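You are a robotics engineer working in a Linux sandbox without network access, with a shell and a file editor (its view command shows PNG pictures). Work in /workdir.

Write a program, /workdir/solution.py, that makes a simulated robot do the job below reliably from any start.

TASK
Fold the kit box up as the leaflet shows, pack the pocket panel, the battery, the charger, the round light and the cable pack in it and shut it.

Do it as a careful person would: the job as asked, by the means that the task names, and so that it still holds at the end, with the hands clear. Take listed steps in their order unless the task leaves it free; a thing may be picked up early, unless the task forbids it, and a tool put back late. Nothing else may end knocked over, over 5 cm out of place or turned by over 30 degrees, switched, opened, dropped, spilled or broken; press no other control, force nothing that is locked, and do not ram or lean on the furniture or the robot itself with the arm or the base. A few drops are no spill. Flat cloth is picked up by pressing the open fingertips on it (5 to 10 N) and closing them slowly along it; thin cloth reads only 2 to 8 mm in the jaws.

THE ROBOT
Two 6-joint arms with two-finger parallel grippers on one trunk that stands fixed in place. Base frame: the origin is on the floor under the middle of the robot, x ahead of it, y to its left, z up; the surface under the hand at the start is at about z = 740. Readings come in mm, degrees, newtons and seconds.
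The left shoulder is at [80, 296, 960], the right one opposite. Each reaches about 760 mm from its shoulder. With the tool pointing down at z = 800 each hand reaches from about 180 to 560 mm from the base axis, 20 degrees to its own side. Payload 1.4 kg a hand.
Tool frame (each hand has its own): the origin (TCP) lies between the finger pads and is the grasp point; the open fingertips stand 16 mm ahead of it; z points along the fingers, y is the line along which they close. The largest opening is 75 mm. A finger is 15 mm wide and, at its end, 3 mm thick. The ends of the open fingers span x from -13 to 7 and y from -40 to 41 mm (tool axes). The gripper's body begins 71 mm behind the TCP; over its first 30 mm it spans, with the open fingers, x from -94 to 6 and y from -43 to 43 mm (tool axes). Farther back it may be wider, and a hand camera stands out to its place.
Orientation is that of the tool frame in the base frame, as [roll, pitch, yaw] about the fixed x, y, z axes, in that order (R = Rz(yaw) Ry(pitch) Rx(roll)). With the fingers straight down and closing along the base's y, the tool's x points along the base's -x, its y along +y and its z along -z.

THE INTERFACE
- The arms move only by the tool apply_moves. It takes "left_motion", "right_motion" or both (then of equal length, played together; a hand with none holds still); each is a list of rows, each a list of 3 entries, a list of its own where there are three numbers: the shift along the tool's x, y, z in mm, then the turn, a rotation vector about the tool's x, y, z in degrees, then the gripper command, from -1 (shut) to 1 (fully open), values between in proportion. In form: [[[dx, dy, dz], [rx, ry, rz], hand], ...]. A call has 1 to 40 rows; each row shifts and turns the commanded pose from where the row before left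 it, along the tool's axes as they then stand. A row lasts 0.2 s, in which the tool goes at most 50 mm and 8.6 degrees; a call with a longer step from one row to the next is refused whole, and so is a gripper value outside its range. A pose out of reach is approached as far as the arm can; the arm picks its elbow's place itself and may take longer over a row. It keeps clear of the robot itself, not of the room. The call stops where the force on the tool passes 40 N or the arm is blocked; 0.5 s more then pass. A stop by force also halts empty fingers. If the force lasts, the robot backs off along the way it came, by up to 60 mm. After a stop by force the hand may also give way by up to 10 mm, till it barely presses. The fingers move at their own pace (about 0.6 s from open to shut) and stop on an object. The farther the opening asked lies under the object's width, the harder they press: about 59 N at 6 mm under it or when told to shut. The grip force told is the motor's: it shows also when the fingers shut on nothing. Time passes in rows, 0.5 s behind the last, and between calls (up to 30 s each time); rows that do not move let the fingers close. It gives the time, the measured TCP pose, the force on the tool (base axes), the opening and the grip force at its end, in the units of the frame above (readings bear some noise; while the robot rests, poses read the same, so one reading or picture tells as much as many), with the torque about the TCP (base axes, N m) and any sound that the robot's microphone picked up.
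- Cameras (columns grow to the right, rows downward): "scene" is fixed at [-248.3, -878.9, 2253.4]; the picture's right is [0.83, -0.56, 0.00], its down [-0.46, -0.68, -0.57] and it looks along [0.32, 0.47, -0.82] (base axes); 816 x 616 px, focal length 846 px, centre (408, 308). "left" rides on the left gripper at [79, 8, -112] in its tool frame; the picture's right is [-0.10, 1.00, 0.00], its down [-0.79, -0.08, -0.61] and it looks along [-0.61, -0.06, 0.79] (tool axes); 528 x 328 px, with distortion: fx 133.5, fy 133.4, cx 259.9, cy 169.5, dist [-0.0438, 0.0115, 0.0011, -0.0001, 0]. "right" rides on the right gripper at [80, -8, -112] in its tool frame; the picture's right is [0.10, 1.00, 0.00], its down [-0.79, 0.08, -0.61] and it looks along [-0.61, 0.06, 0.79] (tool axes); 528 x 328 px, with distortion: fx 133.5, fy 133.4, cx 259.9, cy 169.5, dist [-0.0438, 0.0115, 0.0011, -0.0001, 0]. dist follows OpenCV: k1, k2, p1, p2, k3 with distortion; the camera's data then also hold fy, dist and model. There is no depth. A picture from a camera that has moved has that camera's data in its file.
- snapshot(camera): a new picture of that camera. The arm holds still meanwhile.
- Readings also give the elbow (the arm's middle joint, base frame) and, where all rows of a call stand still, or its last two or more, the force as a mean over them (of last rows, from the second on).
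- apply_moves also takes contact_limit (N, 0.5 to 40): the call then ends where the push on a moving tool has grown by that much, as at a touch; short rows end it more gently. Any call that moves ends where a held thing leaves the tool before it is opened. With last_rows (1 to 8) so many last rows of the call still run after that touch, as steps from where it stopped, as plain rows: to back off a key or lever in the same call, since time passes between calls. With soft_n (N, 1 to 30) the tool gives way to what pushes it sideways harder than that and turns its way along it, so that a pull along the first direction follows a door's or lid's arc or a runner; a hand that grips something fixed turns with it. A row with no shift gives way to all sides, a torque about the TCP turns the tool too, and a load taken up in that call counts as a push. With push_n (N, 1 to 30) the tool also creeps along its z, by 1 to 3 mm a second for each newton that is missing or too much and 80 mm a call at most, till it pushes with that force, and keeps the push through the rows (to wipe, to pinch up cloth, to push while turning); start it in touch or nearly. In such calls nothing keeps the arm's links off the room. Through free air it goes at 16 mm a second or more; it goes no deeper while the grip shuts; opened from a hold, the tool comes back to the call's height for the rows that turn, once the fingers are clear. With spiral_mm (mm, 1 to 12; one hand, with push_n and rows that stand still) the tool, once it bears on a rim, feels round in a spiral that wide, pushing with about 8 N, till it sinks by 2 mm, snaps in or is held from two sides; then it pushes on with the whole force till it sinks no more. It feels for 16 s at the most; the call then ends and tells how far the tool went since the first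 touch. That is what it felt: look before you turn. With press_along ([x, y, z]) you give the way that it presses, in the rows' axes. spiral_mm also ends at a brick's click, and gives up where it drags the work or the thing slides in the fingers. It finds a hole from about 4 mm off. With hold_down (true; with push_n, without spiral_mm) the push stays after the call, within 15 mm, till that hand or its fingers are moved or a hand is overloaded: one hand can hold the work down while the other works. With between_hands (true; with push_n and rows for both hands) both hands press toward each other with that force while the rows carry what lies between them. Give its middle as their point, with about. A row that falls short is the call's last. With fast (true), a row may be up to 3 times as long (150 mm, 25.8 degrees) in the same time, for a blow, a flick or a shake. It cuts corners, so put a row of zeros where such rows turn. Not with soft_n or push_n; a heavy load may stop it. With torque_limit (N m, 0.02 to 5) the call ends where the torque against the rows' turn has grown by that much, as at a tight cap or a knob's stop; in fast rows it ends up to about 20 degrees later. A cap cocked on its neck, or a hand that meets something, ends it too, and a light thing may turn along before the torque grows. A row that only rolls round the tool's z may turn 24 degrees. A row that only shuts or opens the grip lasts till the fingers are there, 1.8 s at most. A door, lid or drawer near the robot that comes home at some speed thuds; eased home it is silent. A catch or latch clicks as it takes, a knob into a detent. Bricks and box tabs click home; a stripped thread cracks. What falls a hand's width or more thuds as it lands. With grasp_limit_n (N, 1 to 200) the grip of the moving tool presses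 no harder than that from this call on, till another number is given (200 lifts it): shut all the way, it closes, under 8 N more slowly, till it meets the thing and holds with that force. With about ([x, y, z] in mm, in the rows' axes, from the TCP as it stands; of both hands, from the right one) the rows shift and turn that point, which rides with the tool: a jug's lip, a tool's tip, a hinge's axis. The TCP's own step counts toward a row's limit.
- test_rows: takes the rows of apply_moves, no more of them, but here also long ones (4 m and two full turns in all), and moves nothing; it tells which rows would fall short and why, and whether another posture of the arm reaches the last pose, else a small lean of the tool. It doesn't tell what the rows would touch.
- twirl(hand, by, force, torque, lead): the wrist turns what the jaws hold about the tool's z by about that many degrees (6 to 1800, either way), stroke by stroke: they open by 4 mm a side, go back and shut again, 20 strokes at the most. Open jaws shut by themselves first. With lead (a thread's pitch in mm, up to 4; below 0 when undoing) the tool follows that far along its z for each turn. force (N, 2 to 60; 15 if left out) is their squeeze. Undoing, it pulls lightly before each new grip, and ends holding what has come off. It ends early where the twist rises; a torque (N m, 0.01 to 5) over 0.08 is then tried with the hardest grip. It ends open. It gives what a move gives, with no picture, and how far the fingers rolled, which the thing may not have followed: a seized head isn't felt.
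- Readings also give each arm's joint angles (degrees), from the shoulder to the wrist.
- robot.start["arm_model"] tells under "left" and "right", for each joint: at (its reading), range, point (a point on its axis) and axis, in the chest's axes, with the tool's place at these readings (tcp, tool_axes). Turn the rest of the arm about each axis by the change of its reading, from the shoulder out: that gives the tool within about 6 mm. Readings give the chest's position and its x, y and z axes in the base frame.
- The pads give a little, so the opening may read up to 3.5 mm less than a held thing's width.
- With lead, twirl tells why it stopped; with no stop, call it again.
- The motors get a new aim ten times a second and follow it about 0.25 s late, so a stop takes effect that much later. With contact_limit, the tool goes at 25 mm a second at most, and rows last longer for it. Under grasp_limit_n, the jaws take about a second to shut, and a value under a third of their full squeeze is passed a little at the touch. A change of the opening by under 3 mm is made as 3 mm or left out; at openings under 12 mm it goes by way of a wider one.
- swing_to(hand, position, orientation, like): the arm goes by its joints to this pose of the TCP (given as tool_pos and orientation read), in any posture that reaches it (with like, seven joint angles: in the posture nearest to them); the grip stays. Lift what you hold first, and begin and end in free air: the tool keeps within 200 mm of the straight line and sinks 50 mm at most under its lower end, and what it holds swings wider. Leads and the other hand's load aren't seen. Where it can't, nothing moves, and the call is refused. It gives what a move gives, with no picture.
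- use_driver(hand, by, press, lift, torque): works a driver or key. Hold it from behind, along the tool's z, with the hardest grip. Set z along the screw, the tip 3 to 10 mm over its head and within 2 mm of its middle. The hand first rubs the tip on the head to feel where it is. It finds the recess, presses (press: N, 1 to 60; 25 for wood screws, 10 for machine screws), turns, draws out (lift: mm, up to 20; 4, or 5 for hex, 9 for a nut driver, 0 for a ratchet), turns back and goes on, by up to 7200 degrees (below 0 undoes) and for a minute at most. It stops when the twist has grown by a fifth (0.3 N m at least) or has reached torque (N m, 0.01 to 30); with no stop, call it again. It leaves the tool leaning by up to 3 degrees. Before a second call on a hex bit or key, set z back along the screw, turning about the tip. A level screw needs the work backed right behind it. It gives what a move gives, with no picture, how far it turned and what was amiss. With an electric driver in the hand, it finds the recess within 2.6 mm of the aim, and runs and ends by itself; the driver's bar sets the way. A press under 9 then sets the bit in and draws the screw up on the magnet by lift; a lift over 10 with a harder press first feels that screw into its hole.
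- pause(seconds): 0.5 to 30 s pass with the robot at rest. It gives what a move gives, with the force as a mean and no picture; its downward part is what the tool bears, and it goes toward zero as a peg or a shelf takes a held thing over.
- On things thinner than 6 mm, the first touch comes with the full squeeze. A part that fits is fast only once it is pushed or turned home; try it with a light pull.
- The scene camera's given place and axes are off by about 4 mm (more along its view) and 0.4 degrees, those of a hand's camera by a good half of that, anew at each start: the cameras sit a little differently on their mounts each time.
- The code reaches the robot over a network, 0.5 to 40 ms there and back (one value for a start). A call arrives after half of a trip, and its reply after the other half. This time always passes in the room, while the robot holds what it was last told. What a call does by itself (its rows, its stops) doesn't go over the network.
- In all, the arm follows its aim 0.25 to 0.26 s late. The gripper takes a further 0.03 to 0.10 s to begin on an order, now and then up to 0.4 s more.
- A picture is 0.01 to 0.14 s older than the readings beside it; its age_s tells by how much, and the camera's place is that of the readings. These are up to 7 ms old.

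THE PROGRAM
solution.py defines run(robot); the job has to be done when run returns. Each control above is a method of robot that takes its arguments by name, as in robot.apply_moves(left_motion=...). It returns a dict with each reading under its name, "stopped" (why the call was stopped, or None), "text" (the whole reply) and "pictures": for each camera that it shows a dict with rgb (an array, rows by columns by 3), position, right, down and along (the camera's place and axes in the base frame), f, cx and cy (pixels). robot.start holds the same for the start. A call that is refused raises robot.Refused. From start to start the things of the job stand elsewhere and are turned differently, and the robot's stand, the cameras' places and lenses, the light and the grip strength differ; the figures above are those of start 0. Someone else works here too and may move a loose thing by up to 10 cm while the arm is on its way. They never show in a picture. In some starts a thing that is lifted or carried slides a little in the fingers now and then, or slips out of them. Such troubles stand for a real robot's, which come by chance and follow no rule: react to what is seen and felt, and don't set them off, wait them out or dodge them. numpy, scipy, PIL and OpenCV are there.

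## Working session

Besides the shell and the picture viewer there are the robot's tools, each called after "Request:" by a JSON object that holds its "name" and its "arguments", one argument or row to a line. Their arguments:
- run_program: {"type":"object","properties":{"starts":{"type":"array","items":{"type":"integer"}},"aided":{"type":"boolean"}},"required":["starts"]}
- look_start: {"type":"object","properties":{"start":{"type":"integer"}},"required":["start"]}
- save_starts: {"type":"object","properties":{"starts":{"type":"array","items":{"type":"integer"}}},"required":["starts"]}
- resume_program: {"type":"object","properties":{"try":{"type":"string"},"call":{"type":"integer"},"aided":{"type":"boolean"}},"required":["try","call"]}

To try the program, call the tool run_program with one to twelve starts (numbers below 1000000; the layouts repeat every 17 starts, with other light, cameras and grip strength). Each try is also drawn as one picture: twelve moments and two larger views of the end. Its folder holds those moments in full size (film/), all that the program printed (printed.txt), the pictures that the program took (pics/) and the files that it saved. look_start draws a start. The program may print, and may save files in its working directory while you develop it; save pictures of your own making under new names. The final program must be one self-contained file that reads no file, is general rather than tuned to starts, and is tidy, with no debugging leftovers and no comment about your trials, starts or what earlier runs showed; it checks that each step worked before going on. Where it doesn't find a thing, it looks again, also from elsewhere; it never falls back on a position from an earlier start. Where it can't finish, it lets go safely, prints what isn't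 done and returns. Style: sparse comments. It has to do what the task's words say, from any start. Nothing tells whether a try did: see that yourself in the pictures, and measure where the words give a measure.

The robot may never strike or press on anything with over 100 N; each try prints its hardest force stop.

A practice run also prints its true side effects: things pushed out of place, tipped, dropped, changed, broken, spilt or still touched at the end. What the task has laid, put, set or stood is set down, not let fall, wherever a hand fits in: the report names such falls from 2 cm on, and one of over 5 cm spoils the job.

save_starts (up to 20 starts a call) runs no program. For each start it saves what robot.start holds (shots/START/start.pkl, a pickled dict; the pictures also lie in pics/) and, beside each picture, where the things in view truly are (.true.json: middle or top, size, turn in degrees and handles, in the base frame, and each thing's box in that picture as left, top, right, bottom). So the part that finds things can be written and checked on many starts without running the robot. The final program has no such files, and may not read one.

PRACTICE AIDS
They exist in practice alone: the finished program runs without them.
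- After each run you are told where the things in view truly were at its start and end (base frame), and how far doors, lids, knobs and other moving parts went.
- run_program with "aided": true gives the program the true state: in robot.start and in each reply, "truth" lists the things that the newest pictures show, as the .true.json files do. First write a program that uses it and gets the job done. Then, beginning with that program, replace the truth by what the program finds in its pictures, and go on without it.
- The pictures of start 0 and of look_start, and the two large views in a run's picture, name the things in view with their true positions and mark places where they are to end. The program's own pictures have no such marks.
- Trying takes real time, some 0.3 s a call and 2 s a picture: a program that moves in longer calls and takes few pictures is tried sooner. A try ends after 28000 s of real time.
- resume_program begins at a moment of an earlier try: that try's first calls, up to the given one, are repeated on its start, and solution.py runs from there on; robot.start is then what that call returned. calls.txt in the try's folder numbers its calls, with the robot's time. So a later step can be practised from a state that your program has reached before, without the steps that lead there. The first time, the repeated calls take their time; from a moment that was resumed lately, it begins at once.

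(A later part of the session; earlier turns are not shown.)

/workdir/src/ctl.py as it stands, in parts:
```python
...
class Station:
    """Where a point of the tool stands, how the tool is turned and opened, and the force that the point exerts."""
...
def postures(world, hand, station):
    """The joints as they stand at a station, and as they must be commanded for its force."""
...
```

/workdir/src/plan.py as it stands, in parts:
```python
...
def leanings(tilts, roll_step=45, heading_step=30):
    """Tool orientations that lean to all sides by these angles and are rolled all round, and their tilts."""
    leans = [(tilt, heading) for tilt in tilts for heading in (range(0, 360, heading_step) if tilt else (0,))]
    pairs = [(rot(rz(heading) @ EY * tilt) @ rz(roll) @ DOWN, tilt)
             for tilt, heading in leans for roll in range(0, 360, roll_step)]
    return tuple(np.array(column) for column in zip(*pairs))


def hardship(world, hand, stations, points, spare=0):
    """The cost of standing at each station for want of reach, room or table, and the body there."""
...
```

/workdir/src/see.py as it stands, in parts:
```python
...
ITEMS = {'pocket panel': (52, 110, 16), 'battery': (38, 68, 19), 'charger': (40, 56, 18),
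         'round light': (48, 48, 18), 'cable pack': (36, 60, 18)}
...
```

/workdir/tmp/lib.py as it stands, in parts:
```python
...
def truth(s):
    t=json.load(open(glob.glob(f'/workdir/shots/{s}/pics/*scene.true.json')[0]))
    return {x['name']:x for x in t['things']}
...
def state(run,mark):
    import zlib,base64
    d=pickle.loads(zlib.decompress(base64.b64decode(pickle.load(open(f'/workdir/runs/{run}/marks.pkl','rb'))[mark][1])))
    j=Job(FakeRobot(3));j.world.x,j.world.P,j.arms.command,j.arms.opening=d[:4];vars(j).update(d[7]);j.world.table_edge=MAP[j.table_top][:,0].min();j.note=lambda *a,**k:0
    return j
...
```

```bash
cd /workdir; cat src/logr.py src/dev.py; cat tmp/lib.py; ls runs/061_start86 | head -30; cat > tmp/t1.py <<'E'
import pickle,sys,glob
for f in sorted(glob.glob('runs/0[56]*_start*/log.pkl')):
    try: log=pickle.load(open(f,'rb'))
    except Exception as e: continue
    print(f, len(log), type(log[0]), [type(x) for x in log[0]]); break
E
python3 tmp/t1.py
```

```text
import pickle, time
np.set_printoptions(precision=1, suppress=True, linewidth=200)
class Logged:
    def __init__(s, robot):
        s.r = robot; s.start = robot.start; s.Refused = robot.Refused
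        s.log = [('start', {}, s.strip(robot.start))]; s.n = 0; s.t0 = time.time()
        s.truth = {t['name']: t for t in robot.start.get('truth', [])}; s.fresh = set(s.truth)
    def strip(s, r):
        r = dict(r); r['pictures'] = {k: {a: b for a, b in v.items() if a != 'rgb'} for k, v in r.get('pictures', {}).items()}
        return r
    def __getattr__(s, name):
        def f(**kw):
            r = getattr(s.r, name)(**kw); s.n += 1
            s.log.append((name, kw, s.strip(r)))
            s.fresh = set()
            for t in r.get('truth', []): s.truth[t['name']] = t; s.fresh.add(t['name'])
            return r
        return f
    def save(s):
        pickle.dump(s.log, open('log.pkl', 'wb')); print('real', round(time.time() - s.t0), 'cpu', round(time.process_time()))
    def state(s):
        if not s.truth: return ''
        b = s.truth['kit box']
        return f"#{s.n} b{b['centre'][0]:.0f},{b['centre'][1]:.0f},{wrap(b['yaw'] + 180):.0f}{' TILT%d' % b['tilt'] if b['tilt'] else ''} " + ' '.join(''.join(w[0] for w in n.split()[2:]).replace('bw','BW').replace('fw','FW') + f"={s.truth[n]['now']:.0f}" for n in sorted(s.truth) if 'now' in s.truth[n] and s.changed(n))
    def item(s, n):
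        t = s.truth.get(n) if n in s.fresh else None
        return f"true {t['centre']} {t['yaw']}{' TILT%d' % t['tilt'] if t['tilt'] else ''}" if t else ''
    told = {}
    def changed(s, n):
        if abs(s.truth[n]['now'] - s.told.get(n, 0)) < 1.3: return False
        s.told[n] = s.truth[n]['now']; return True


import base64, zlib, traceback
def _note(j, tag, *more, est=False):
    r = j.arms.robot; a = j.arms; w = j.world; extra = ''
    if est:
        extra = f"| est {w.x[World.BOX][[0, 1, 5]]} " + ' '.join(f"{n}={w.fold(n):.0f}~{np.sqrt(w.P[68 + i, 68 + i]):.0f}" for i, n in enumerate(CREASES) if abs(w.fold(n)) > 1.5)
    elif j.hand: extra = f"F {a.force(j.hand) @ w.box()[:3, :3]} w{a.width(j.hand):.0f}"
    print(f"{a.reply['clock']:.0f}s", tag, *more, r.state(), extra, *[f'[{k}]' for k in ('click', 'thud', 'crack') if k in a.reply['text']])
Worker.note = _note
Top = globals().get('Job', globals().get('Packer', Folder))
class Dev(Top):
    def __init__(s, robot):
        super().__init__(robot); s.r = robot; s.marks = {}
        if STATE:
            d = pickle.loads(zlib.decompress(base64.b64decode(STATE)))
            un = lambda v: Station(**v['ST']) if isinstance(v, dict) and 'ST' in v else v
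            s.world.x, s.world.P, s.arms.command, s.arms.opening, s.arms.settled, robot.n = d[:6]
            s.arms.station = {h: un(v) for h, v in d[6].items()}; s.world.table_edge = MAP[d[7]['table_top']][:, 0].min()
            vars(s).update({k: un(v) for k, v in d[7].items()})
    def mark(s, name):
        en = lambda v: {'ST': vars(v)} if isinstance(v, Station) else v
        d = (s.world.x, s.world.P, s.arms.command, s.arms.opening, s.arms.settled, s.r.n, {h: en(v) for h, v in s.arms.station.items()},
             {k: en(v) for k, v in vars(s).items() if k not in ('world', 'arms', 'r', 'marks')})
        s.marks[name] = (s.r.n, base64.b64encode(zlib.compress(pickle.dumps(d))).decode())
        print('MARK', name, s.r.n)
    def survey(s):
        if s.table_top is None: super().survey()
    def truebox(s):
        b = s.r.truth['kit box']; return np.array([*b['centre'][:2], 0, 0, 0, wrap(b['yaw'] + 180)])
    def truecal(s):
        w = s.world
        s.travel(REST)
        w.reset(World.BOX, s.truebox(), [.3, .3, 0, 0, 0, .3])
        s.look('scene')
        c = apply(w.box(), (0, -75, 0))
        for side, pitch, roll, z in [(0, 0, 0, 130), (25, -20, 80, 90), (0, -30, -80, 90), (30, 10, -60, 60), (-15, 0, 70, 60), (0, -35, 0, 60)]:
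            goals = {}
            for h in HANDS:
                k = SIDE[h]; p = c + w.box()[:3, 1] * np.sign(w.box()[1, 1]) * k * 170 + (0, 0, z)
                q = ik(h, frame(rz(atan2d(p[1] - 300 * k, p[0] - 60)) @ ry(pitch) @ rx(-k * side) @ rz(-k * roll) @ DOWN, p))
                if slack(q) > 5: goals[h] = q
            if goals: s.travel(goals); print([w.absorb(s.arms.picture(h)) for h in goals], end=' ')
        s.mark('cal')
    def snap(s, *cams):
        for c in cams or ('scene', 'left', 'right'): s.arms.picture(c)
def run(robot):
    import sys; keep = sys.stdout; sys.stdout = open('out.txt', 'w')
    robot = Logged(robot); d = Dev(robot)
    try: main(d)
    except Failed as e: print('FAILED', e, [f.name for f in traceback.extract_tb(e.__traceback__)][2:])
    except Exception: print(traceback.format_exc()[-700:])
    finally: robot.save(); pickle.dump(d.marks, open('marks.pkl', 'wb')); sys.stdout.close(); sys.stdout = keep
import pickle,glob,json,sys,os,time
for f in ['kin','box','est','see','ctl','plan','ways','job','move','fold','pack','top']:
    if os.path.exists(f'/workdir/src/{f}.py'): exec(compile(open(f'/workdir/src/{f}.py').read(),f'/workdir/src/{f}.py','exec'))
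np.set_printoptions(precision=1,suppress=True,linewidth=200)
def truth(s):
    t=json.load(open(glob.glob(f'/workdir/shots/{s}/pics/*scene.true.json')[0]))
    return {x['name']:x for x in t['things']}
def start(s): return pickle.load(open(f'/workdir/shots/{s}/start.pkl','rb'))
def truebox(s):
    b=truth(s)['kit box'];return frame(rz(b['yaw']+180),(*b['centre'][:2],740))
class FakeRobot:
    """ideal arms, no pictures"""
    Refused=RuntimeError
    def __init__(s,st):
        s.start=start(st);s.T={h:read_pose(s.start,h) for h in HANDS};s.w={h:75 for h in HANDS};s.log=[(0,0,{})];s.n=0;s.t=0
    def reply(s):
        r={'heard':'click','text':'','stopped':None,'clock':s.t}
        for h in HANDS:
            r[h+'_tool_pos']=s.T[h][:3,3];r[h+'_orientation']=Rotation.from_matrix(s.T[h][:3,:3]).as_euler('xyz',degrees=True);r[h+'_grip_width']=s.w[h];r[h+'_ft_force']=[0,0,0]
        return r
    def item(s,n): return ''
    def pause(s,seconds): s.t+=seconds;return s.reply()
    def apply_moves(s,fast=False,**k):
        n=0
        for h in HANDS:
            for d,r,g in k.get(h+'_motion',[]):
                assert np.linalg.norm(d)<=50*(1+2*fast) and np.linalg.norm(r)<=8.6*(1+2*fast),(d,r)
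                s.T[h]=s.T[h]@frame(rot(r),d);s.w[h]=(g+1)*37.5;n=len(k[h+'_motion'])
        s.t+=n*.2+.5;s.n+=1
        return s.reply()
def fake(cls,x,y,yaw):
    j=cls(FakeRobot(3));j.world.x[World.BOX]=x,y,0,0,0,yaw
    j.look=lambda *a,**k:0;j.mark=lambda n:0;j.note=lambda *a,**k:0;j.arms.miss=lambda h:np.zeros(3)
    return j
def survey(s):
    out,tr=pickle.load(open(glob.glob(f'/workdir/runs/05[01]_start{s+17}/survey.pkl')[0],'rb'))
    return [Picture(*o[:3]) for o in out]
def sheet(ims,cols,out='tmp/m.png'):
    H=max(i.shape[0] for i in ims);W=max(i.shape[1] for i in ims)
    o=np.zeros((H*((len(ims)+cols-1)//cols),W*cols,3),'u1')
    for k,i in enumerate(ims): o[k//cols*H:k//cols*H+i.shape[0],k%cols*W:k%cols*W+i.shape[1]]=np.clip(i,0,255)
    cv2.imwrite(out,o[...,::-1])
def surveyed(s):
    P=survey(s);P=[P[-1]]+P[:2]+P[3:13];w=World();w.x,w.P=pickle.load(open('/workdir/tmp/worlds.pkl','rb'))[s];return w,P
def picfiles(run):
    log=pickle.load(open(f'/workdir/runs/{run}/log.pkl','rb'));fs=sorted(glob.glob(f'/workdir/runs/{run}/pics/*.png'))
    snaps=[i for i,l in enumerate(log) if l[0]=='snapshot'];fs=[f for f in fs if not os.path.basename(f).startswith('000')]
    return dict(zip(snaps[::-1],fs[::-1]))
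TN={'front':'front wall','top':'wall top','inner':'inner wall','back':'back wall','lid':'lid','flap':'lid flap','side+':'left side','side-':'right side','fear+':'left front ear','fear-':'right front ear','bear+':'left back ear','bear-':'right back ear','wing+':'left lid wing','wing-':'right lid wing'}
def trueworld(log,i):
    T={}
    for l in log[:i+1]:
        for t in l[2].get('truth',[]): T[t['name']]=t
    w=World();b=T['kit box'];w.x[World.BOX]=*b['centre'][:2],0,0,0,b['yaw']+180
    for n in CREASES: w.expect(n,T['kit box '+TN[n]]['now'],1)
    return w,T
def rowposes(log,i,h):
    rows=log[i][1].get(h+'_motion',[]);j=max(k for k in range(i) if 'left_tool_pos' in log[k][2]);T=read_pose(log[j][2],h);out=[T]
    for d,r,g in rows: T=T@frame(rot(r),d);out.append(T)
    return np.array(out)
def state(run,mark):
    import zlib,base64
    d=pickle.loads(zlib.decompress(base64.b64decode(pickle.load(open(f'/workdir/runs/{run}/marks.pkl','rb'))[mark][1])))
    j=Job(FakeRobot(3));j.world.x,j.world.P,j.arms.command,j.arms.opening=d[:4];vars(j).update(d[7]);j.world.table_edge=MAP[j.table_top][:,0].min();j.note=lambda *a,**k:0
    return j
def picture(run,i):
    log=pickle.load(open(f'/workdir/runs/{run}/log.pkl','rb'));cam=log[i][1]['camera'];data=dict(log[i][2]['pictures'][cam]);data['rgb']=cv2.imread(picfiles(run)[i])[...,::-1]
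    q=None
    if cam in HANDS:
        j=max(k for k in range(i) if 'left_tool_pos' in log[k][2]);q=ik(cam,read_pose(log[j][2],cam))
    return Picture(cam,data,q)
calls.txt
film
film.png
log.pkl
marks.pkl
out.txt
pics
printed.txt
solution.py
runs/050_start17/log.pkl 24 <class 'tuple'> [<class 'str'>, <class 'dict'>, <class 'dict'>]
```

```bash
cd /workdir; cat > tmp/t1.py <<'E'
import pickle,sys,glob,numpy as np
np.set_printoptions(precision=0,suppress=True)
log=pickle.load(open('runs/061_start86/log.pkl','rb'))
last={}
for i,l in enumerate(log):
    for t in l[2].get('truth',[]):
        if 'kit' in t['name']: continue
        c=np.array(t['centre']) if 'centre' in t else None
        if c is None: continue
        if t['name'] not in last: print(i,t['name'],c,t.get('yaw'),t.get('size'))
        elif np.linalg.norm(c-last[t['name']][1])>5: print(i,t['name'],last[t['name']],'->',c,t.get('yaw'))
        last[t['name']]=(i,c)
for i in range(230,242):
    l=log[i];print(i,l[0],l[2].get('right_tool_pos'),l[2].get('left_tool_pos'))
E
python3 tmp/t1.py; python3 - <<'E'
exec(open('/workdir/tmp/lib.py').read())
for s in range(17):
    T=truth(s)
    print(s,' '.join(f"{n[:4]}({T[n]['centre'][0]:.0f},{T[n]['centre'][1]:.0f}|{np.hypot(T[n]['centre'][0]-60,abs(T[n]['centre'][1])-300):.0f})" for n in ITEMS if n in T))
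E
```

```text
0 pocket panel [ 685. -296.  748.] -27.0 [52.0, 110.0, 16.0]
0 battery [ 479. -503.  749.] 75.0 [38.0, 68.0, 19.0]
0 charger [672. 298. 749.] 32.0 [40.0, 56.0, 18.0]
0 round light [516. 393. 749.] 165.0 [48.0, 48.0, 18.0]
0 cable pack [565. 468. 749.] 86.0 [36.0, 60.0, 18.0]
236 pocket panel (235, array([ 685., -296.,  748.])) -> [ 770. -287.  748.] -30.0
236 leaflet [767.  -6. 873.] -92.0 [420.0, 193.0, 265.0]
230 apply_moves [347.4, 32.5, 975.1] [362.8, 29.3, 755.7]
231 pause [347.3, 32.7, 975.3] [362.7, 29.3, 755.7]
232 apply_moves [380.3, -196.3, 957.4] [362.8, 29.8, 755.5]
233 apply_moves [380.5, -196.3, 957.4] [367.7, 25.8, 835.0]
234 snapshot None None
235 snapshot None None
236 apply_moves [682.7, -293.3, 793.9] [306.0, 414.5, 953.1]
237 snapshot None None
238 apply_moves [669.2, -292.9, 752.8] [306.2, 414.5, 953.1]
239 apply_moves [548.8, -292.3, 795.2] [306.3, 414.5, 953.2]
240 apply_moves [562.7, -299.5, 810.6] [306.3, 414.6, 953.3]
241 snapshot None None
0 pock(482,-249|425) batt(308,-423|277) char(416,481|399) roun(271,492|285) cabl(471,375|418)
1 pock(685,-296|625) batt(478,-503|465) char(672,298|612) roun(517,392|466) cabl(565,468|532)
2 pock(702,-288|642) batt(467,-313|407) char(601,472|568) roun(467,512|459) cabl(373,399|328)
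3 pock(614,-240|557) batt(360,-354|305) char(642,182|594) roun(500,467|471) cabl(312,369|261)
4 pock(430,-478|411) batt(280,-438|260) char(295,359|242) roun(485,368|430) cabl(512,265|453)
5 pock(521,-407|473) batt(523,-518|512) char(212,313|153) roun(395,323|336) cabl(289,366|238)
6 pock(537,-484|511) batt(361,-492|357) char(435,366|381) roun(265,299|205) cabl(332,369|281)
7 pock(641,-398|589) batt(412,-359|357) char(467,505|456) roun(622,303|562) cabl(352,330|294)
8 pock(553,-254|495) batt(245,-333|188) char(391,332|333) roun(312,352|257) cabl(539,414|492)
9 pock(695,-396|642) batt(415,-338|357) char(569,448|530) roun(387,381|337) cabl(665,337|606)
10 pock(444,-465|418) batt(269,-525|307) char(210,394|177) roun(394,300|334) cabl(274,253|219)
11 pock(514,-450|478) batt(386,-375|335) char(662,310|602) roun(575,333|516) cabl(337,395|293)
12 pock(402,-459|377) batt(360,-338|302) char(332,403|291) roun(311,508|326) cabl(667,451|625)
13 pock(602,-424|556) batt(470,-425|429) char(350,321|291) roun(443,339|385) cabl(547,397|497)
14 pock(530,-412|483) batt(319,-409|281) char(325,328|266) roun(556,411|508) cabl(603,285|543)
15 pock(488,-418|444) batt(263,-311|203) char(535,372|480) roun(242,524|289) cabl(245,368|197)
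16 pock(635,-478|602) batt(439,-460|411) char(588,388|535) roun(572,290|512) cabl(468,235|413)
```

View /workdir/runs/061_start86/film.png

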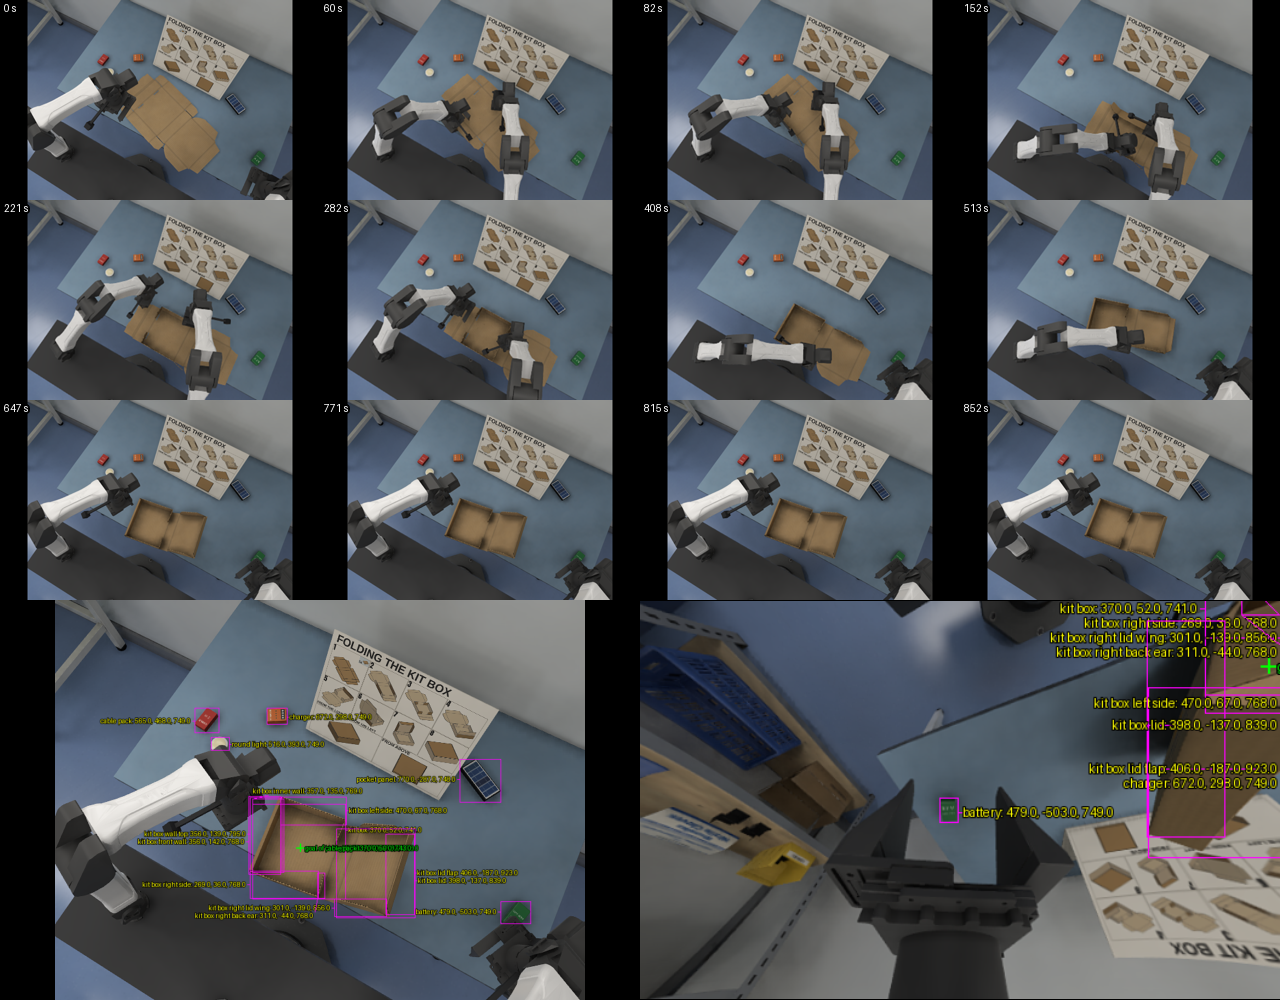

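```bash
cd /workdir; cat > tmp/t2.py <<'E'
exec(open('/workdir/tmp/lib.py').read())
j=state('061_start86','pocket panel')
print(j.items['pocket panel'][:3,3])
for tilt in (25,35,45,55,60,65,70,75):
    turns,tilts=leanings((tilt,),roll_step=30,heading_step=15)
    out=[]
    for r in range(620,780,20):
        c=hardship(j.world,'right',Station((60+r,-300,756),turns,0,force=(-2.5,0,-5)),np.zeros((0,3)))[0]
        out.append(round(c.min(),1))
    q=postures(j.world,'right',Station((60+700,-300,756),turns[c.argmin()],0))[0]
    print(tilt,out,q)
E
python3 tmp/t2.py; cat src/ways.py
```

```text
[ 767. -287.  740.]
25 [np.float64(5.3), np.float64(61.4), np.float64(86.8), np.float64(125.6), np.float64(165.4), np.float64(191.5), np.float64(260.9), np.float64(344.1)] [  1.8  88.9  -3.9  72.1   0.1 149.1]
35 [np.float64(0.0), np.float64(0.9), np.float64(6.1), np.float64(64.0), np.float64(91.6), np.float64(132.3), np.float64(164.9), np.float64(206.5)] [  1.9  88.7  19.9  38.4  -0.2 149.2]
45 [np.float64(0.0), np.float64(0.0), np.float64(0.0), np.float64(3.1), np.float64(5.8), np.float64(75.7), np.float64(109.2), np.float64(156.4)] [  3.6  80.   43.2  13.8  -1.6 118.2]
55 [np.float64(0.0), np.float64(0.0), np.float64(0.0), np.float64(0.0), np.float64(0.6), np.float64(3.9), np.float64(70.5), np.float64(102.6)] [  -0.4   75.8   59.    -7.1  -11.2 -112.7]
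60 [np.float64(0.0), np.float64(0.0), np.float64(0.0), np.float64(0.0), np.float64(0.0), np.float64(2.4), np.float64(62.3), np.float64(88.1)] [  -0.2   76.2   63.3  -16.9  -12.1 -111.7]
65 [np.float64(0.0), np.float64(0.0), np.float64(0.0), np.float64(0.0), np.float64(0.0), np.float64(0.8), np.float64(35.8), np.float64(79.6)] [   0.    77.6   65.9  -26.   -12.8 -110.6]
70 [np.float64(0.0), np.float64(0.0), np.float64(0.0), np.float64(0.0), np.float64(0.0), np.float64(0.1), np.float64(7.7), np.float64(79.4)] [ -0.   77.6  66.  -31.2 -13.3 -79.3]
75 [np.float64(3.3), np.float64(3.3), np.float64(3.3), np.float64(3.3), np.float64(3.3), np.float64(3.3), np.float64(9.3), np.float64(75.7)] [  0.1  79.8  67.1 -39.7 -13.8 -78.1]


def grid(xs, ys):
    return np.array([(x, y, CARD + 1) for x in xs for y in ys], float)


BASE_SPOTS = grid((-60, -30, 0, 30, 60), (-60, -30, 0, 30, 60))
LID_SPOTS = grid((-60, -30, 0, 30, 60), (-275, -250, -225, -200))
BLANK_SPOTS = grid((-60, 0, 60), (-240, -180, -120, -60, 0, 60, 120, 180))
WALL_SPOTS = np.array([(x, 89, 56.5) for x in (-70, -30, 0, 30, 70)])
# Folded card springs back by more than a third: how far each panel is bent over, and for how many seconds.
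OVERFOLD = {'side': (148, 9), 'fear': (150, 3), 'bear': (160, 8), 'wing': (158, 8), 'flap': (112, 6)}
# Bending a side over leaves its ears turned outward.
EAR_SPLAY = -12


def set_after(angle):
    return 0.63 * (angle - 12)


class Lift:
    """One way to raise a panel that lies on the table: places on its outer face, and a finger that pushes there."""
    TILT, YIELD, BITE, PRY = 7, 18, 11, (2, 6, 12, 20, 28)
    SEAT, OVERLAP = 10, 5.5  # the angle that prying leaves, and how far the fingertip then goes under the edge
    LENGTH, CHAIN, held = None, None, ()

    def __init__(self, world, name, along, flip, lean=0):
        parent, point, self.axis, outline = PANELS[name]
        self.name, self.flip, self.cost = name, flip, abs(lean) / 4
        self.out = np.cross(EZ, self.axis)
        self.hinge = point + along * abs(self.axis)
        reach = (outline - point[:2]) @ self.out[:2]
        self.length = self.LENGTH or reach.max()
        self.bent = {crease: world.fold(crease) for crease in self.CHAIN or [name]}
        edge = apply(posed(**self.bent)[[*self.bent][-1]], self.hinge + self.length * self.out) - self.hinge
        self.now = atan2d(edge[2], edge @ self.out) * (edge[2] > 7)
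        self.width = np.ptp(outline[reach < 0.1] @ self.axis[:2])
        self.R = rot(-self.TILT * self.axis) @ rot(lean * self.out) @ np.array([-flip * self.axis, flip * self.out, -EZ]).T
        self.floor = 0.0
        self.spots = BASE_SPOTS if parent == 'base' else LID_SPOTS
        self.spot_costs = np.square((self.spots - self.hinge) @ self.axis / 50)
        self.moving = [*self.bent] + [other for other in CREASES if PANELS[other][0] in self.bent]
        self.tag = f'{self.hinge[:2]} flip {self.flip} lean {lean}'  # DEV

    def place(self, angle, radius):
        return self.hinge + rot(self.axis * angle) @ (radius * self.out - CARD / 2 * EZ) + self.floor * EZ

    def torque(self, bend):
        """N mm with which the crease resists at so many degrees past its set."""
        return self.width * np.clip(bend / (self.YIELD + 0.6 * max(self.now - self.SEAT, 0)), 0, 1) * 1.62

    def finger(self, angle, beyond=0.0, inward=0.0, onward=0.0, overlap=0.0, opening=75):
        """The outer finger's inner face, so far beyond the panel's edge."""
        force = rot(self.axis * angle) @ (onward * EZ - inward * self.out)
        point = TIP + (0, self.flip * opening / 2, -overlap)
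        return Station(self.place(angle, self.length + beyond), self.R, opening, force, point)

    def above(self, height):
        return self.finger(0.75 * self.now, 3 + height * np.tan(np.radians(self.TILT))).raised(height)

    def pry(self, angle, inward):
        return self.finger(angle, 0, inward, min(self.torque(angle) / self.length, 5.5))

    def bend(self, angle):
        """The panel's edge rides on the finger's face, and later the finger's tip on the panel's face."""
        overlap, opening = np.interp(angle, (self.SEAT, 70), (self.OVERLAP, 12)), np.interp(angle, (45, 80), (75, 30))
        torque = self.torque(angle - max(self.SEAT, self.now)) * np.interp(angle, (60, 130), (1, 0.85))
        if self.name.startswith('side'):
            torque += np.interp(angle, (136, 148), (0, 280))  # its ears meet the blank
        elif self.name == 'flap':
            torque *= np.interp(angle, (75, 112), (1, 0.55))
        if angle + self.TILT >= 90:
            return self.finger(angle, -overlap, 0, torque / (self.length - overlap), 0, opening)
        return self.finger(angle, 0, np.interp(angle, (30, 80), (6.5, 0)), torque / self.length, overlap, opening)

    def sketch(self):
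        return [self.above(25), self.above(0), self.pry(self.now, self.BITE), self.bend(22), self.bend(45),
                self.bend(90), *self.ending()]

    def ending(self):
        return [self.bend(OVERFOLD[self.name[:4]][0])]

    def swept(self):
        return [{self.name: angle} for angle in (60, 90, 115, OVERFOLD[self.name[:4]][0])]


class Roll(Lift):
    """Raises the front wall, and with the inner finger rolls the inner wall down behind it."""
    SEAT, YIELD, BITE, LENGTH, CHAIN = 3.2, 30, 8.5, 111.5, ('front', 'top', 'inner')

    def __init__(self, *way):
        super().__init__(*way)
        self.moving += ['fear+', 'fear-']

    def place(self, angle, radius):
        return super().place(angle, radius - np.interp(angle, (10, 30), (0, 3.5)))

    def pry(self, angle, inward):
        return super().pry(angle, inward * np.interp(angle, (6, 20), (1, 0.7)))

    def roll(self, angle, force=7.0, front=90):
        """The inner finger's tip on the inner wall, which is bent by this angle from the front wall."""
        top = min(0.55 * angle, angle / 4 + 45)
        inner = posed(front=front, top=top, inner=angle - top)['inner']
        place = apply(inner, (self.hinge[0], 190, 0))
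        opening = 93 - place[1] + np.interp(angle, (110, 135), (18, 0)) if angle >= 90 and front == 90 else 62
        R = rx(np.interp(angle, (15, 60, 110, 150), (0, 14, 14, 7))) @ self.R
        edge = opening / 2 + np.interp(angle, (60, 100), (3, 0))
        return Station(place, R, opening, inner[:3, 2] * force, TIP - EY * self.flip * edge)

    def behind(self, front, angle):
        """Stations that take the inner finger over the half-raised wall and up to its outer face."""
        touch = self.roll(angle, 0, front - 10)
        return [touch.but(place=touch.place * (1, 1, 0) + (0, 30, 125)), touch.but(place=touch.place + (0, 30, 15)), touch]

    def sketch(self):
        if self.bent['front'] < 25:
            return super().sketch() + self.behind(43, 12)[:1]
        return self.behind(self.bent['front'], self.bent['top'] + self.bent['inner']) + self.ending()

    def clasp(self, height, opening, lift=0.0):
        """The outer finger against the front wall."""
        return Station((self.hinge[0], 93, height + self.floor), rx(self.TILT) @ self.R, opening, lift * EZ,
                       TIP + EY * self.flip * opening / 2)

    def pinch(self, height, down=0.0):
        return self.clasp(height, 10, -down).but(opening=0)

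    def astride(self, height):
        return self.clasp(height, 10).but(opening=34)

    def ending(self):
        return [self.roll(30), self.roll(90), self.roll(130), self.clasp(8, 28)]

    def swept(self):
        return [dict(front=90, top=angle, inner=angle) for angle in (30, 45, 60)]


class Rear(Lift):
    """Raises the back wall and the lid together, by the lid's far end."""
    TILT, YIELD, BITE, PRY = 30, 30, 8.5, (2, 6, 12, 20, 30, 42)
    SEAT, OVERLAP, LENGTH, CHAIN = 5, 15, 227.7, ('back', 'lid')

    def place(self, angle, radius):
        return super().place(angle, radius - np.interp(angle, (10, 30, 100), (0, 2, 4)))

    def pry(self, angle, inward):
        return super().pry(angle, inward * np.interp(angle, (2, 12), (1, 0.5)))

    def bend(self, angle):
        onward = self.torque(angle) / self.length
        if angle + self.TILT >= 90:
            return self.finger(angle, -self.OVERLAP, 1, onward)
        return self.finger(angle, 0, 2, onward, self.OVERLAP)

    def sketch(self):
        return [self.above(45), self.above(0), self.pry(self.now, 9), *map(self.bend, (22, 45, 70, 106)),
                self.finger(45, 30)]

    def swept(self):
        return [dict(back=62, lid=52)]


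class Shut:
    """One way to push the lid over with the shut fingertips, near its crease."""
    name, moving, RADIUS = 'lid', ['back', 'lid', 'flap', 'wing+', 'wing-'], 40
    held = ['front', 'top', 'inner', 'fear+', 'fear-']
    spots = WALL_SPOTS

    def __init__(self, world, along, flip, lean):
        self.back, self.lid, self.along, self.cost = world.fold('back'), world.fold('lid'), along, abs(lean) / 10
        self.R = ry(lean) @ rz(90 + 90 * flip) @ DOWN
        self.spot_costs = np.square((self.spots[:, 0] - along) / 40)
        self.tag = f'{along} flip {flip} lean {lean}'  # DEV

    def push(self, back, lid, force=0.0, gap=0.0, drag=0.0):
        T = posed(back=back, lid=lid)['lid']
        R = rx(np.interp(back + lid, (45, 100, 170), (75, 40, 10))) @ self.R
        return Station(apply(T, (self.along, -144.5 - self.RADIUS, -2 - gap)), R, 0, T[:3, :3] @ (0, -drag, force))

    def sketch(self):
        return [self.push(self.back, self.lid, gap=20), self.push(70, self.lid, 3), self.push(90, 40, 4), self.push(90, 90, 8)]

    def swept(self):
        return [dict(back=90, lid=lid) for lid in (30, 45)]


class Tuck:
    """One way to push the lid's flap in behind the front wall with the shut fingertips."""

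    def __init__(self, along, flip, lean):
        self.along, self.R, self.cost = along, rx(-55) @ ry(lean) @ rz(90 + 90 * flip) @ DOWN, abs(lean) / 10 + abs(along) / 30

    def push(self, back, lid, flap, force=0.0, gap=0.0):
        T = posed(back=back, lid=lid, flap=flap)['flap']
        return Station(apply(T, (self.along, -340, -2 - gap)), self.R, 0, force * rx(-back - lid) @ EY)

    def press(self, height, force=0.0):
        return Station((self.along, 62, 57 + height), rx(25) @ self.R, 0, -force * EZ)

    def sketch(self):
        return [self.push(90, 66, 60, gap=45), self.push(88, 68, 113, 5), self.push(88, 79, 113, 5), self.press(45), self.press(0, 5)]


class Twist:
    """One way to take an ear from above and turn it in with the wrist, all the way or as a first stroke."""
    spots, held = BLANK_SPOTS, ()

    def __init__(self, world, name, now, flip, lean, skew, last):
        self.world, self.name, self.flip, self.lean = world, name, flip, lean
        self.now, self.first, self.last = now, now + skew, last
        self.sx, self.sy = np.sign(PANELS[name][1][:2])
        self.moving, self.cost = [name, PANELS[name][0]], abs(lean) / 10 + skew / 10 + 4 * (last < 140)
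        self.spot_costs = shortfall(np.linalg.norm(self.spots - PANELS[name][1], axis=1), 220)
        self.tag = f'flip {flip} lean {lean} skew {skew} last {last}'  # DEV

    def grip(self, angle, opening):
        out = rz(self.sx * self.sy * angle) @ EY * self.sy
        R = np.array([self.flip * out, self.flip * np.cross(out, EZ), -EZ]).T @ ry(self.lean)
        return Station((self.sx * 101.5, self.sy * 88.3, 39) + out * (36 + 3 * self.flip), R, opening)

    def astride(self):
        place = self.grip(self.now, 0).place
        return self.grip(self.first, 40).but(place=place + EX * self.sx * 45 * cosd(self.world.fold(self.moving[1])))

    def sketch(self):
        rest, final = set_after(self.last), OVERFOLD[self.name[:4]][0]
        second = Twist(self.world, self.name, rest, -self.flip, -self.lean, 15, final).sketch() if self.last < final else []
        turning = [self.grip(angle, 10) for angle in np.linspace(self.first, self.last, 3 if second else 6)]
        return [self.astride().raised(35), self.astride(), *turning, self.grip(rest, 36).raised(30), *second[1:8:3]]

    def swept(self):
        return [{self.name: angle} for angle in (60, 90, 120, 150)]


# x, y and the direction of its width for each item in the box as the robot faces it, with room for the fingers.
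SLOTS = {'pocket panel': (29, -34, 90), 'battery': (-58, -33, 0), 'charger': (56, 35, 0),
         'round light': (-54, 39, 0), 'cable pack': (3, 35, 0)}


def slot(world, name):
    x, y, yaw = SLOTS[name]
    return frame(rz(180 * (world.box()[1, 1] < 0)), (0, -2, CARD)) @ frame(rz(yaw), (x, y, 0))


class Grip:
    """One way to hold an item."""

    def __init__(self, world, name, around, lean):
        width, length, _ = ITEMS[name]
        self.slot, self.lean, self.width = slot(world, name), lean, length if around % 180 else width
        self.station = Station((0, 0, 4.5 + abs(lean) / 8), rz(around + 90) @ ry(lean) @ DOWN, 75)
        self.cost = abs(lean) / 9 + (self.width - width) / 15

    def sketch(self):
        return [self.station.but(opening=self.width + 4).raised(by).within(self.slot) for by in (0, 30, 70)]


def ways_for(world, name):
    flips, leans = (-1, 1), (0, -12, 12)
    if name in ITEMS:
        width, length, _ = ITEMS[name]
        arounds = range(0, 360, 30 if width == length else 90 if length < 62 else 180)
        return [Grip(world, name, *way) for way in product(arounds, (*leans, -24, 24))]
    if name == 'front':
        return [Roll(world, name, *way) for way in product((-15, 0, 15), flips)]
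    if name == 'back':
        return [Rear(world, name, *way) for way in product((-30, 0, 30), flips, (*leans, -24, 24))]
    if name == 'lid':
        return [Shut(world, *way) for way in product((-30, 0, 30), flips, (0, -15, 15, -30, 30))]
    if 'ear' in name:
        lasts = [OVERFOLD[name[:4]][0]] + [last for last in (120, 80) if set_after(last) > world.fold(name) + 15]
        clear_of_wall = (1, 0), (1, -12), (1, -22), (-1, 0), (-1, -12), (-1, 12), (-1, 22)
        return [Twist(world, name, world.fold(name), *grip, *way) for grip, *way in product(clear_of_wall, (0, 15), lasts)]
    alongs = {'side': (-70, -35, 0, 35, 70), 'flap': (-50, -25, 0, 25, 50), 'wing': (-48, -18, 12)}[name[:4]]
    return [Lift(world, name, *way) for way in product(alongs, flips, leans)]
```

```bash
cd /workdir; cat src/move.py src/fold.py
```

```text
AWKWARD = 5.0


class Mover(Worker):
    """Shifts the box on the table to where the hands can work on it."""

    def choose_touches(self, goal):
        """For each hand a station on the flat blank, such that both can drag it to the goal."""
        touches = Station(BLANK_SPOTS[:, None, None] + np.outer((0, 70), EZ), HOLD_TURNS[:, None], 0)
        options = []
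        for hand in HANDS:
            costs, balls = zip(*[hardship(self.world, hand, touches.within(T), self.things()) for T in (self.world.box(), goal)])
            costs, balls = np.max(costs, (0, 3)) + np.square(HOLD_TILTS / 30), np.concatenate(balls, 2)
            options.append([(costs[i, j], balls[i, j], Station(spot, HOLD_TURNS[j], 0))
                            for i, spot in enumerate(BLANK_SPOTS) for j in np.argsort(costs[i])[:6]])
        pairs = [(a[0] + b[0] + shortfall(np.linalg.norm(a[2].place - b[2].place), 250), a, b) for a, b in product(*options)]
        best = (45, None)
        for cost, a, b in sorted(pairs, key=lambda pair: pair[0]):
            if cost < best[0]:
                cost += 2 * shortfall(room_between(a[1], b[1]).min(), 45)
                best = min(best, (cost, dict(zip(HANDS, (a[2], b[2])))), key=lambda pair: pair[0])
        if not best[1]:
            raise Failed('the hands find no room to shift the box')
        print('TOUCH', round(best[0]), *[s.place[:2] for s in best[1].values()])  # DEV
        return best[1]

    def slide(self, goal):
        """Drag the flat blank under the shut fingertips of both hands."""
        touches, paths = self.choose_touches(goal), {}
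        self.approach({hand: s.raised(70) for hand, s in touches.items()})
        box = self.world.box()
        self.move({hand: [s.within(box) for s in (touch.raised(10), touch, touch.but(force=-6 * EZ))]
                   for hand, touch in touches.items()})
        for hand, touch in touches.items():
            touch = touch.but(place=touch.place + self.arms.miss(hand) @ box[:3, :3])
            way = touch.within(goal).place - touch.within(box).place
            force = 4.5 * way / max(np.linalg.norm(way), 10) - 7 * EZ
            paths[hand] = [touch.within(between(box, goal, t)).but(force=force) for t in np.linspace(0, 1, 5)]
        self.move(paths, 8)
        self.note('slid', *[self.arms.miss(h).round() for h in HANDS], *[self.arms.force(h).round() for h in HANDS])  # DEV
        self.world.put_box(between(box, goal, 0.7))
        self.world.loosen(12, 4)

    def tow(self, goal, walls):
        """Move the box by one of these raised walls."""
        grips, extra, plans = [], [], []
        for wall, along, flip, lean in product(walls, (-45, 0, 45), (-1, 1), (0, -15, 15, -30, 30)):
            grips.append(Station(PANELS[wall][1] + (0, along, 26), rz(90 * flip) @ ry(lean) @ DOWN, 36))
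            extra.append(abs(lean) / 10 + along / 60)
        stations = stack([stack([grip, grip.raised(50)]) for grip in grips])
        for hand in HANDS:
            costs = extra + np.max([hardship(self.world, hand, stations.within(T), self.with_box_at(T).obstacles(walls))[0]
                                    for T in (self.world.box(), goal)], (0, 2))
            plans.append((costs.min(), hand, costs.argmin()))
        cost, self.hand, best = min(plans)
        grip, shut = grips[best], grips[best].but(opening=0)
        print('TOUCH', round(cost), self.hand, grip.place)  # DEV
        if cost > 45:
            raise Failed('the hands find no room to shift the box')
        self.approach({self.hand: grip.raised(50)})
        if self.work(grip.raised(30), grip, step=12)[2] > 7:
            raise Failed('a finger came down on the wall')
        way = inv(self.world.box()) @ goal
        self.work(*[shut] * 5, *[shut.within(between(np.eye(4), way, t)) for t in (0.3, 0.7, 1, 1, 1, 1)],
                  *[grip.within(way)] * 4, step=12)
        self.note('slid', self.arms.miss(self.hand))  # DEV
        self.world.put_box(goal)
        self.world.loosen(6, 3)

    def with_box_at(self, pose):
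        trial = copy(self)
        trial.world = deepcopy(self.world)
        trial.world.put_box(pose)
        return trial

    def free_places(self):
        """Poses to which the box can be slid without meeting anything, and where the table bears it."""
        box, things = self.world.box(), cKDTree(self.things())
        facing = np.sign(box[1, 1])
        x, y, yaw = np.mgrid[250:461:14, -70:211:20, -32:33:8].reshape(3, -1)
        poses = frame(rz(yaw + 90 - 90 * facing), np.c_[x, facing * y, 0 * x + TABLE])
        rim = np.vstack([apply(T, RIMS[name]) for name, T in panel_poses(self.world.x[World.FOLDS]).items()])

        def room(T):
            points = apply(T, rim)
            return min(things.query(points, distance_upper_bound=20)[0].min(), (points[rim[:, 2] > 40, 0] - 162).min(initial=20))

        least = min(room(box) - 1, 6)
        return [T for T in poses if apply(T, [(0, 0, 0), (0, -230, 0)])[:, 0].min() > self.world.table_edge + 65
                and room(T) > 12 and all(room(between(box, T, t)) > least for t in (0.15, 0.35, 0.55, 0.8))]

    def good_places(self, stages):
        """Poses of the box, in the order of how far the hands get there with the steps of these stages."""
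        world, poses = deepcopy(self.world), self.free_places()
        merit = np.array([-np.dot(gap(world.box(), T), (0.01, 0.04)) for T in poses])
        alive = np.arange(len(poses))
        for stage in stages:
            worst = np.zeros(len(alive))
            for name in stage if len(alive) else ():
                ways = [way for way in ways_for(world, name) if way.cost < (6 if 'ear' in name else 3)]
                stations = stack([stack(way.sketch()) for way in ways])
                stations = stack([stations.within(poses[i]) for i in alive])
                costs = [hardship(world, hand, stations, self.things())[0].max(2) + [way.cost for way in ways]
                         for hand in ([nearer_hand(self.items[name])] if name in self.items else HANDS)]
                costs = np.min(costs, (0, 2))
                merit[alive] += np.interp(costs, (0, 2 * AWKWARD, 50), (14, 4, 0)) * (0.4 if name in ITEMS else 1)
                worst = np.maximum(worst, costs)
            for name in set(stage) & set(CREASES):
                world.expect(name, 37 if name == 'back' else 90, 1)
                for ear in ('fear', 'bear') if 'side' in name else ():
                    world.expect(ear + name[-1], EAR_SPLAY, 1)
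            alive = alive[worst < 1.5 * AWKWARD]
            alive = alive[np.argsort(-merit[alive])[:120]]
        return [poses[i] for i in np.argsort(-merit)]

    def relocate(self, stages, cost_of, cost):
        """Shift the box to where the next step costs less than now, and many later ones are easy. False if it is best left."""
        cost, goal = min(cost - 2, 45), None
        for pose in self.good_places(stages)[:12]:
            cost, goal = min((cost, goal), (cost_of(self.with_box_at(pose)), pose), key=lambda pair: pair[0])
            if goal is pose and cost < 0.8 * AWKWARD:
                break
        if goal is None:
            return False
        print('PLACE', round(cost), np.r_[goal[:2, 3], atan2d(goal[1, 0], goal[0, 0])].round())  # DEV
        if walls := [name for name in ('side+', 'side-') if self.world.fold(name) > 75]:
            self.tow(goal, walls)
        else:
            self.slide(goal)
        self.withdraw()
        self.look(cameras=(*HANDS, 'scene'))
        return True


class Folder(Mover):
    def push_edge(self, way, *stations, step=8.0):
        miss = self.work(*stations, step=step)
        self.note('edge', miss)  # DEV
        if miss @ way.out < -12:
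            raise Failed('the finger slipped over the edge')

    def pry(self, way):
        """Work a flat panel's edge off the table by friction until the fingertip fits under it."""
        finger = way.finger
        way.floor = self.work(*map(way.above, (12, 4, 0)), finger(0, 3, 0, -8), step=14)[2]
        self.note('down', round(way.floor, 1))  # DEV
        if way.floor < -2:
            way.floor += self.work(finger(0, 3, 0, -8))[2]
            self.note('down', round(way.floor, 1))  # DEV
        self.push_edge(way, finger(0, 2, 2, -2), finger(0, 0, 9, -1.5), finger(0, 0, 9, -1), *[way.pry(angle, 9) for angle in (2, 5, 8)])
        self.push_edge(way, finger(3, 0, 6), finger(2), finger(2, 2), finger(0, 2, 0, -4), finger(0, 2, 0, -4),
                       finger(0, 0, 8, -2), finger(0, 0, 8, -1), *[way.pry(angle, way.BITE) for angle in way.PRY])
        self.work(way.pry(way.PRY[-2], 7), finger(way.SEAT + 5, 0, 4, 1), finger(way.SEAT, 0, 1), finger(way.SEAT, 4),
                  finger(way.SEAT, 4, overlap=way.OVERLAP))
        self.note('rel')  # DEV

    def lift_edge(self, way):
        """Get the outer finger under a panel's edge and raise it half-way."""
        for crease, angle in way.bent.items():
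            self.world.expect(crease, angle, 10)
        if way.now:
            self.work(way.above(10), way.finger(0.75 * way.now, 6), way.finger(0.9 * way.now, 6, overlap=way.OVERLAP))
        else:
            self.pry(way)
        first = way.now or way.SEAT
        self.push_edge(way, *map(way.bend, [first, first] + [angle for angle in (15, 22, 30, 45) if angle > first]), step=6)

    def fold_flat(self, way):
        """Raise a panel, and bend it so far over that it springs back to upright."""
        most, seconds = OVERFOLD[way.name[:4]]
        self.lift_edge(way)
        miss = self.work(*[way.bend(angle) for angle in (*np.linspace(max(55, way.now + 10), most - 12, 8), most)], step=10)
        self.note('over', miss)  # DEV
        station = way.bend(most)
        for _ in range(round(seconds / 1.5)):
            ahead = miss @ unit(station.force)
            station = station.but(force=unit(station.force) * np.clip(0.88 * np.linalg.norm(station.force) - 0.7 * ahead, 3, 14))
            miss = self.work(*[station] * 5)
            self.note('held', round(ahead, 1), station.force)  # DEV
        back = [way.bend(most - by) for by in (6, 14, 24, 38)]
        self.work(*[s.but(force=s.force * share) for s, share in zip(back, (0.4, 0.2, 0, 0))],
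                  way.finger(set_after(most), -8, opening=55), way.finger(set_after(most) - 25, -2, opening=60), step=10)
        self.world.expect(way.name, set_after(most) + 2, 6)
        for ear in way.moving[1:]:
            self.world.expect(ear, EAR_SPLAY, 3)

    def fold_ear(self, way):
        rest = set_after(way.last)
        miss = self.work(way.astride().raised(20), way.astride(), step=12, hold_force=12)
        self.note('astride', miss)  # DEV
        if miss[2] > 7:
            raise Failed('a finger came down on the ear')
        miss = self.work(*[way.grip(way.first, 0)] * 3, *[way.grip(a, 0) for a in np.linspace(way.first, way.last, 8)],
                         step=20, hold_force=14)
        self.note('ear', miss, self.arms.width(self.hand))  # DEV
        if self.arms.width(self.hand) < 0.8:
            raise Failed('the ear is not between the fingers')
        self.arms.wait(OVERFOLD[way.name[:4]][1])
        self.work(*[way.grip(a, 0) for a in np.linspace(way.last, rest, 4)[1:]], *[way.grip(rest, 36)] * 3, step=20, hold_force=12)
        self.world.expect(way.name, rest, 5)

    def fold_front(self, way):
        """Raise the front wall, roll the inner wall over the ears, and press its tabs into their slots."""
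        front, bent = way.bent['front'], way.bent['top'] + way.bent['inner']
        if front < 25:
            self.lift_edge(way)
            miss = self.work(*[way.bend(angle) for angle in (55, 65, 75, 85, 95, 105)], step=12)
            self.note('up', miss)  # DEV
            self.work(way.finger(90, -10, 0, 1.5, 0, 40), way.finger(70, -6, opening=60), way.finger(45, 0, opening=60),
                      way.finger(45, 0, opening=60).raised(35), step=15)
            front, bent = 43, 12
        self.work(*way.behind(front, bent), step=15)
        self.note('behind')  # DEV
        for crease, angle in zip(way.CHAIN, (49, 48, 15)):
            self.world.expect(crease, angle, 15)
        miss = self.work(*[way.roll(bent, 3.3, angle) for angle in np.linspace(front + 12, 90, 4)],
                         *map(way.roll, np.linspace(bent + 25, max(90, bent + 25), 4)), step=12)
        self.note('roll90', miss)  # DEV
        down = [way.roll(angle) for angle in (105, 120, 135, 148)]
        miss = self.work(*[s.but(force=s.force * (1, 0, 1) - pull * EY) for s, pull in zip(down, (1, 2, 3, 3))], step=6)
        self.note('roll148', miss)  # DEV
        self.work(way.clasp(8, 28, -10), *[way.pinch(8)] * 6, step=4)
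        self.note('squeezed')  # DEV
        self.seat_tabs(way)
        self.finished.add('front')
        for name in ('front', 'top', 'inner', 'side+', 'side-', 'fear+', 'fear-'):
            self.world.expect(name, 90, 1)

    def seat_tabs(self, way):
        """Stroke the inner wall down in a light grip, then press on its top, till the tabs have clicked."""
        self.arms.heard, top = '', Station((way.hinge[0], 85, 57 + way.floor), way.R, 0)
        for _ in range(3):
            self.work(way.astride(15), *[way.astride(15)] * 2, step=15)
            self.work(*[way.pinch(15)] * 8, *[way.pinch(13, 24)] * 3, grasp_limit_n=8)
            self.note('stroked')  # DEV
            self.work(*[way.astride(10)] * 3, way.astride(72), *[top.raised(15)] * 2, top.raised(3), top,
                      *[top.but(force=-22 * EZ)] * 3, top, top.raised(15), step=15, hold_force=20, grasp_limit_n=200)
            self.note('pressed')  # DEV
            if 'click' in self.arms.heard:
                return
            self.work(*[way.astride(72)] * 3)
        raise Failed('the tabs did not click into their slots')

    def fold_back(self, way):
        """Bring the back wall upright; left alone, it sinks back half-way with the lid."""
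        self.lift_edge(way)
        miss = self.work(*map(way.bend, np.linspace(max(60, way.now + 10), 106, 4)), step=15)
        self.note('100', miss)  # DEV
        self.arms.wait(6)
        self.work(*[way.bend(angle).but(force=0 * EZ) for angle in (85, 70, 55)], way.finger(50, 15), way.finger(45, 30), step=15)
        self.world.expect('back', 37, 5)
        self.world.expect('lid', 10, 5)

    def fold_lid(self, way):
        """Push the lid over till its wings are between the walls, tuck its flap in and press it level."""
        pusher, tucker, box = self.hand, OTHER[self.hand], self.world.box()
        tucks = [Tuck(*tuck) for tuck in product((-30, 0, 30), (-1, 1), (0, -15, 15, -30, 30))]
        costs = hardship(self.world, tucker, stack([stack(tuck.sketch()) for tuck in tucks]).within(box), self.leaflet)[0]
        tuck = tucks[np.argmin(costs.max(1) + [tuck.cost for tuck in tucks])]
        rising = [way.push(way.back + t * (90 - way.back), way.lid + t * 5, t * 4.5) for t in np.linspace(0, 1, 5)]
        miss = self.work(*rising, way.push(90, max(30, way.lid), 4.5), way.push(90, 50, 4), way.push(90, 50, 4, drag=-2), hold_force=18)
        self.note('50', miss)  # DEV
        if miss[2] > 4.5:
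            raise Failed('a wing of the lid is caught on a wall')
        up, self.hold = self.hold.raised(8), None
        self.move({tucker: [up.raised(-8), up, up.but(place=up.place + 50 * box[:3, 1])]})
        self.move({tucker: [tuck.push(90, 66, 60, gap=45).within(box)]}, 25)
        self.work(way.push(90, 66, 3.5))
        self.world.expect('back', 89, 2)
        self.world.expect('lid', 63, 5)
        self.world.loosen(4, 1)
        self.look([['lid']])
        lid, flap, box = self.world.fold('lid'), self.world.fold('flap'), self.world.box()
        self.move({tucker: [tuck.push(90, lid, flap, gap=12).within(box), tuck.push(90, lid, flap, 0.5).within(box)]}, 8)
        steps = ((89, 68, 80, 2.5, 3.5), (89, 68, 97, 4, 3.5), (88, 69, 113, 5.5, 3.5), (88, 74, 113, 5.5, 4),
                 (88, 79, 113, 5.5, 5), (88, 80, 95, 1, 4))
        self.move({tucker: [tuck.push(*step[:4]).within(box) for step in steps],
                   pusher: [way.push(90, lid, push, drag=force / 3).within(box) for _, lid, _, force, push in steps]}, 4)
        self.note('tucked', self.arms.miss(tucker), self.arms.miss(pusher))  # DEV
        free = tuck.push(88, 80, 90, gap=14)
        self.move({tucker: [free.within(box), free.raised(35).within(box)],
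                   pusher: [way.push(89, 81, 6).within(box), way.push(89, 82, 6).within(box)]})
        self.move({tucker: [s.within(box) for s in (tuck.press(45), tuck.press(25, 1), tuck.press(0, 2))]}, 8)
        self.note('pressed', self.arms.miss(tucker))  # DEV
        self.move({tucker: [tuck.press(45).within(box)], pusher: [way.push(89, 82, gap=30).within(box)]})
        for name, angle, spread in (('back', 88, 2), ('lid', 92, 4), ('flap', 88, 3)):
            self.world.expect(name, angle, spread)
```

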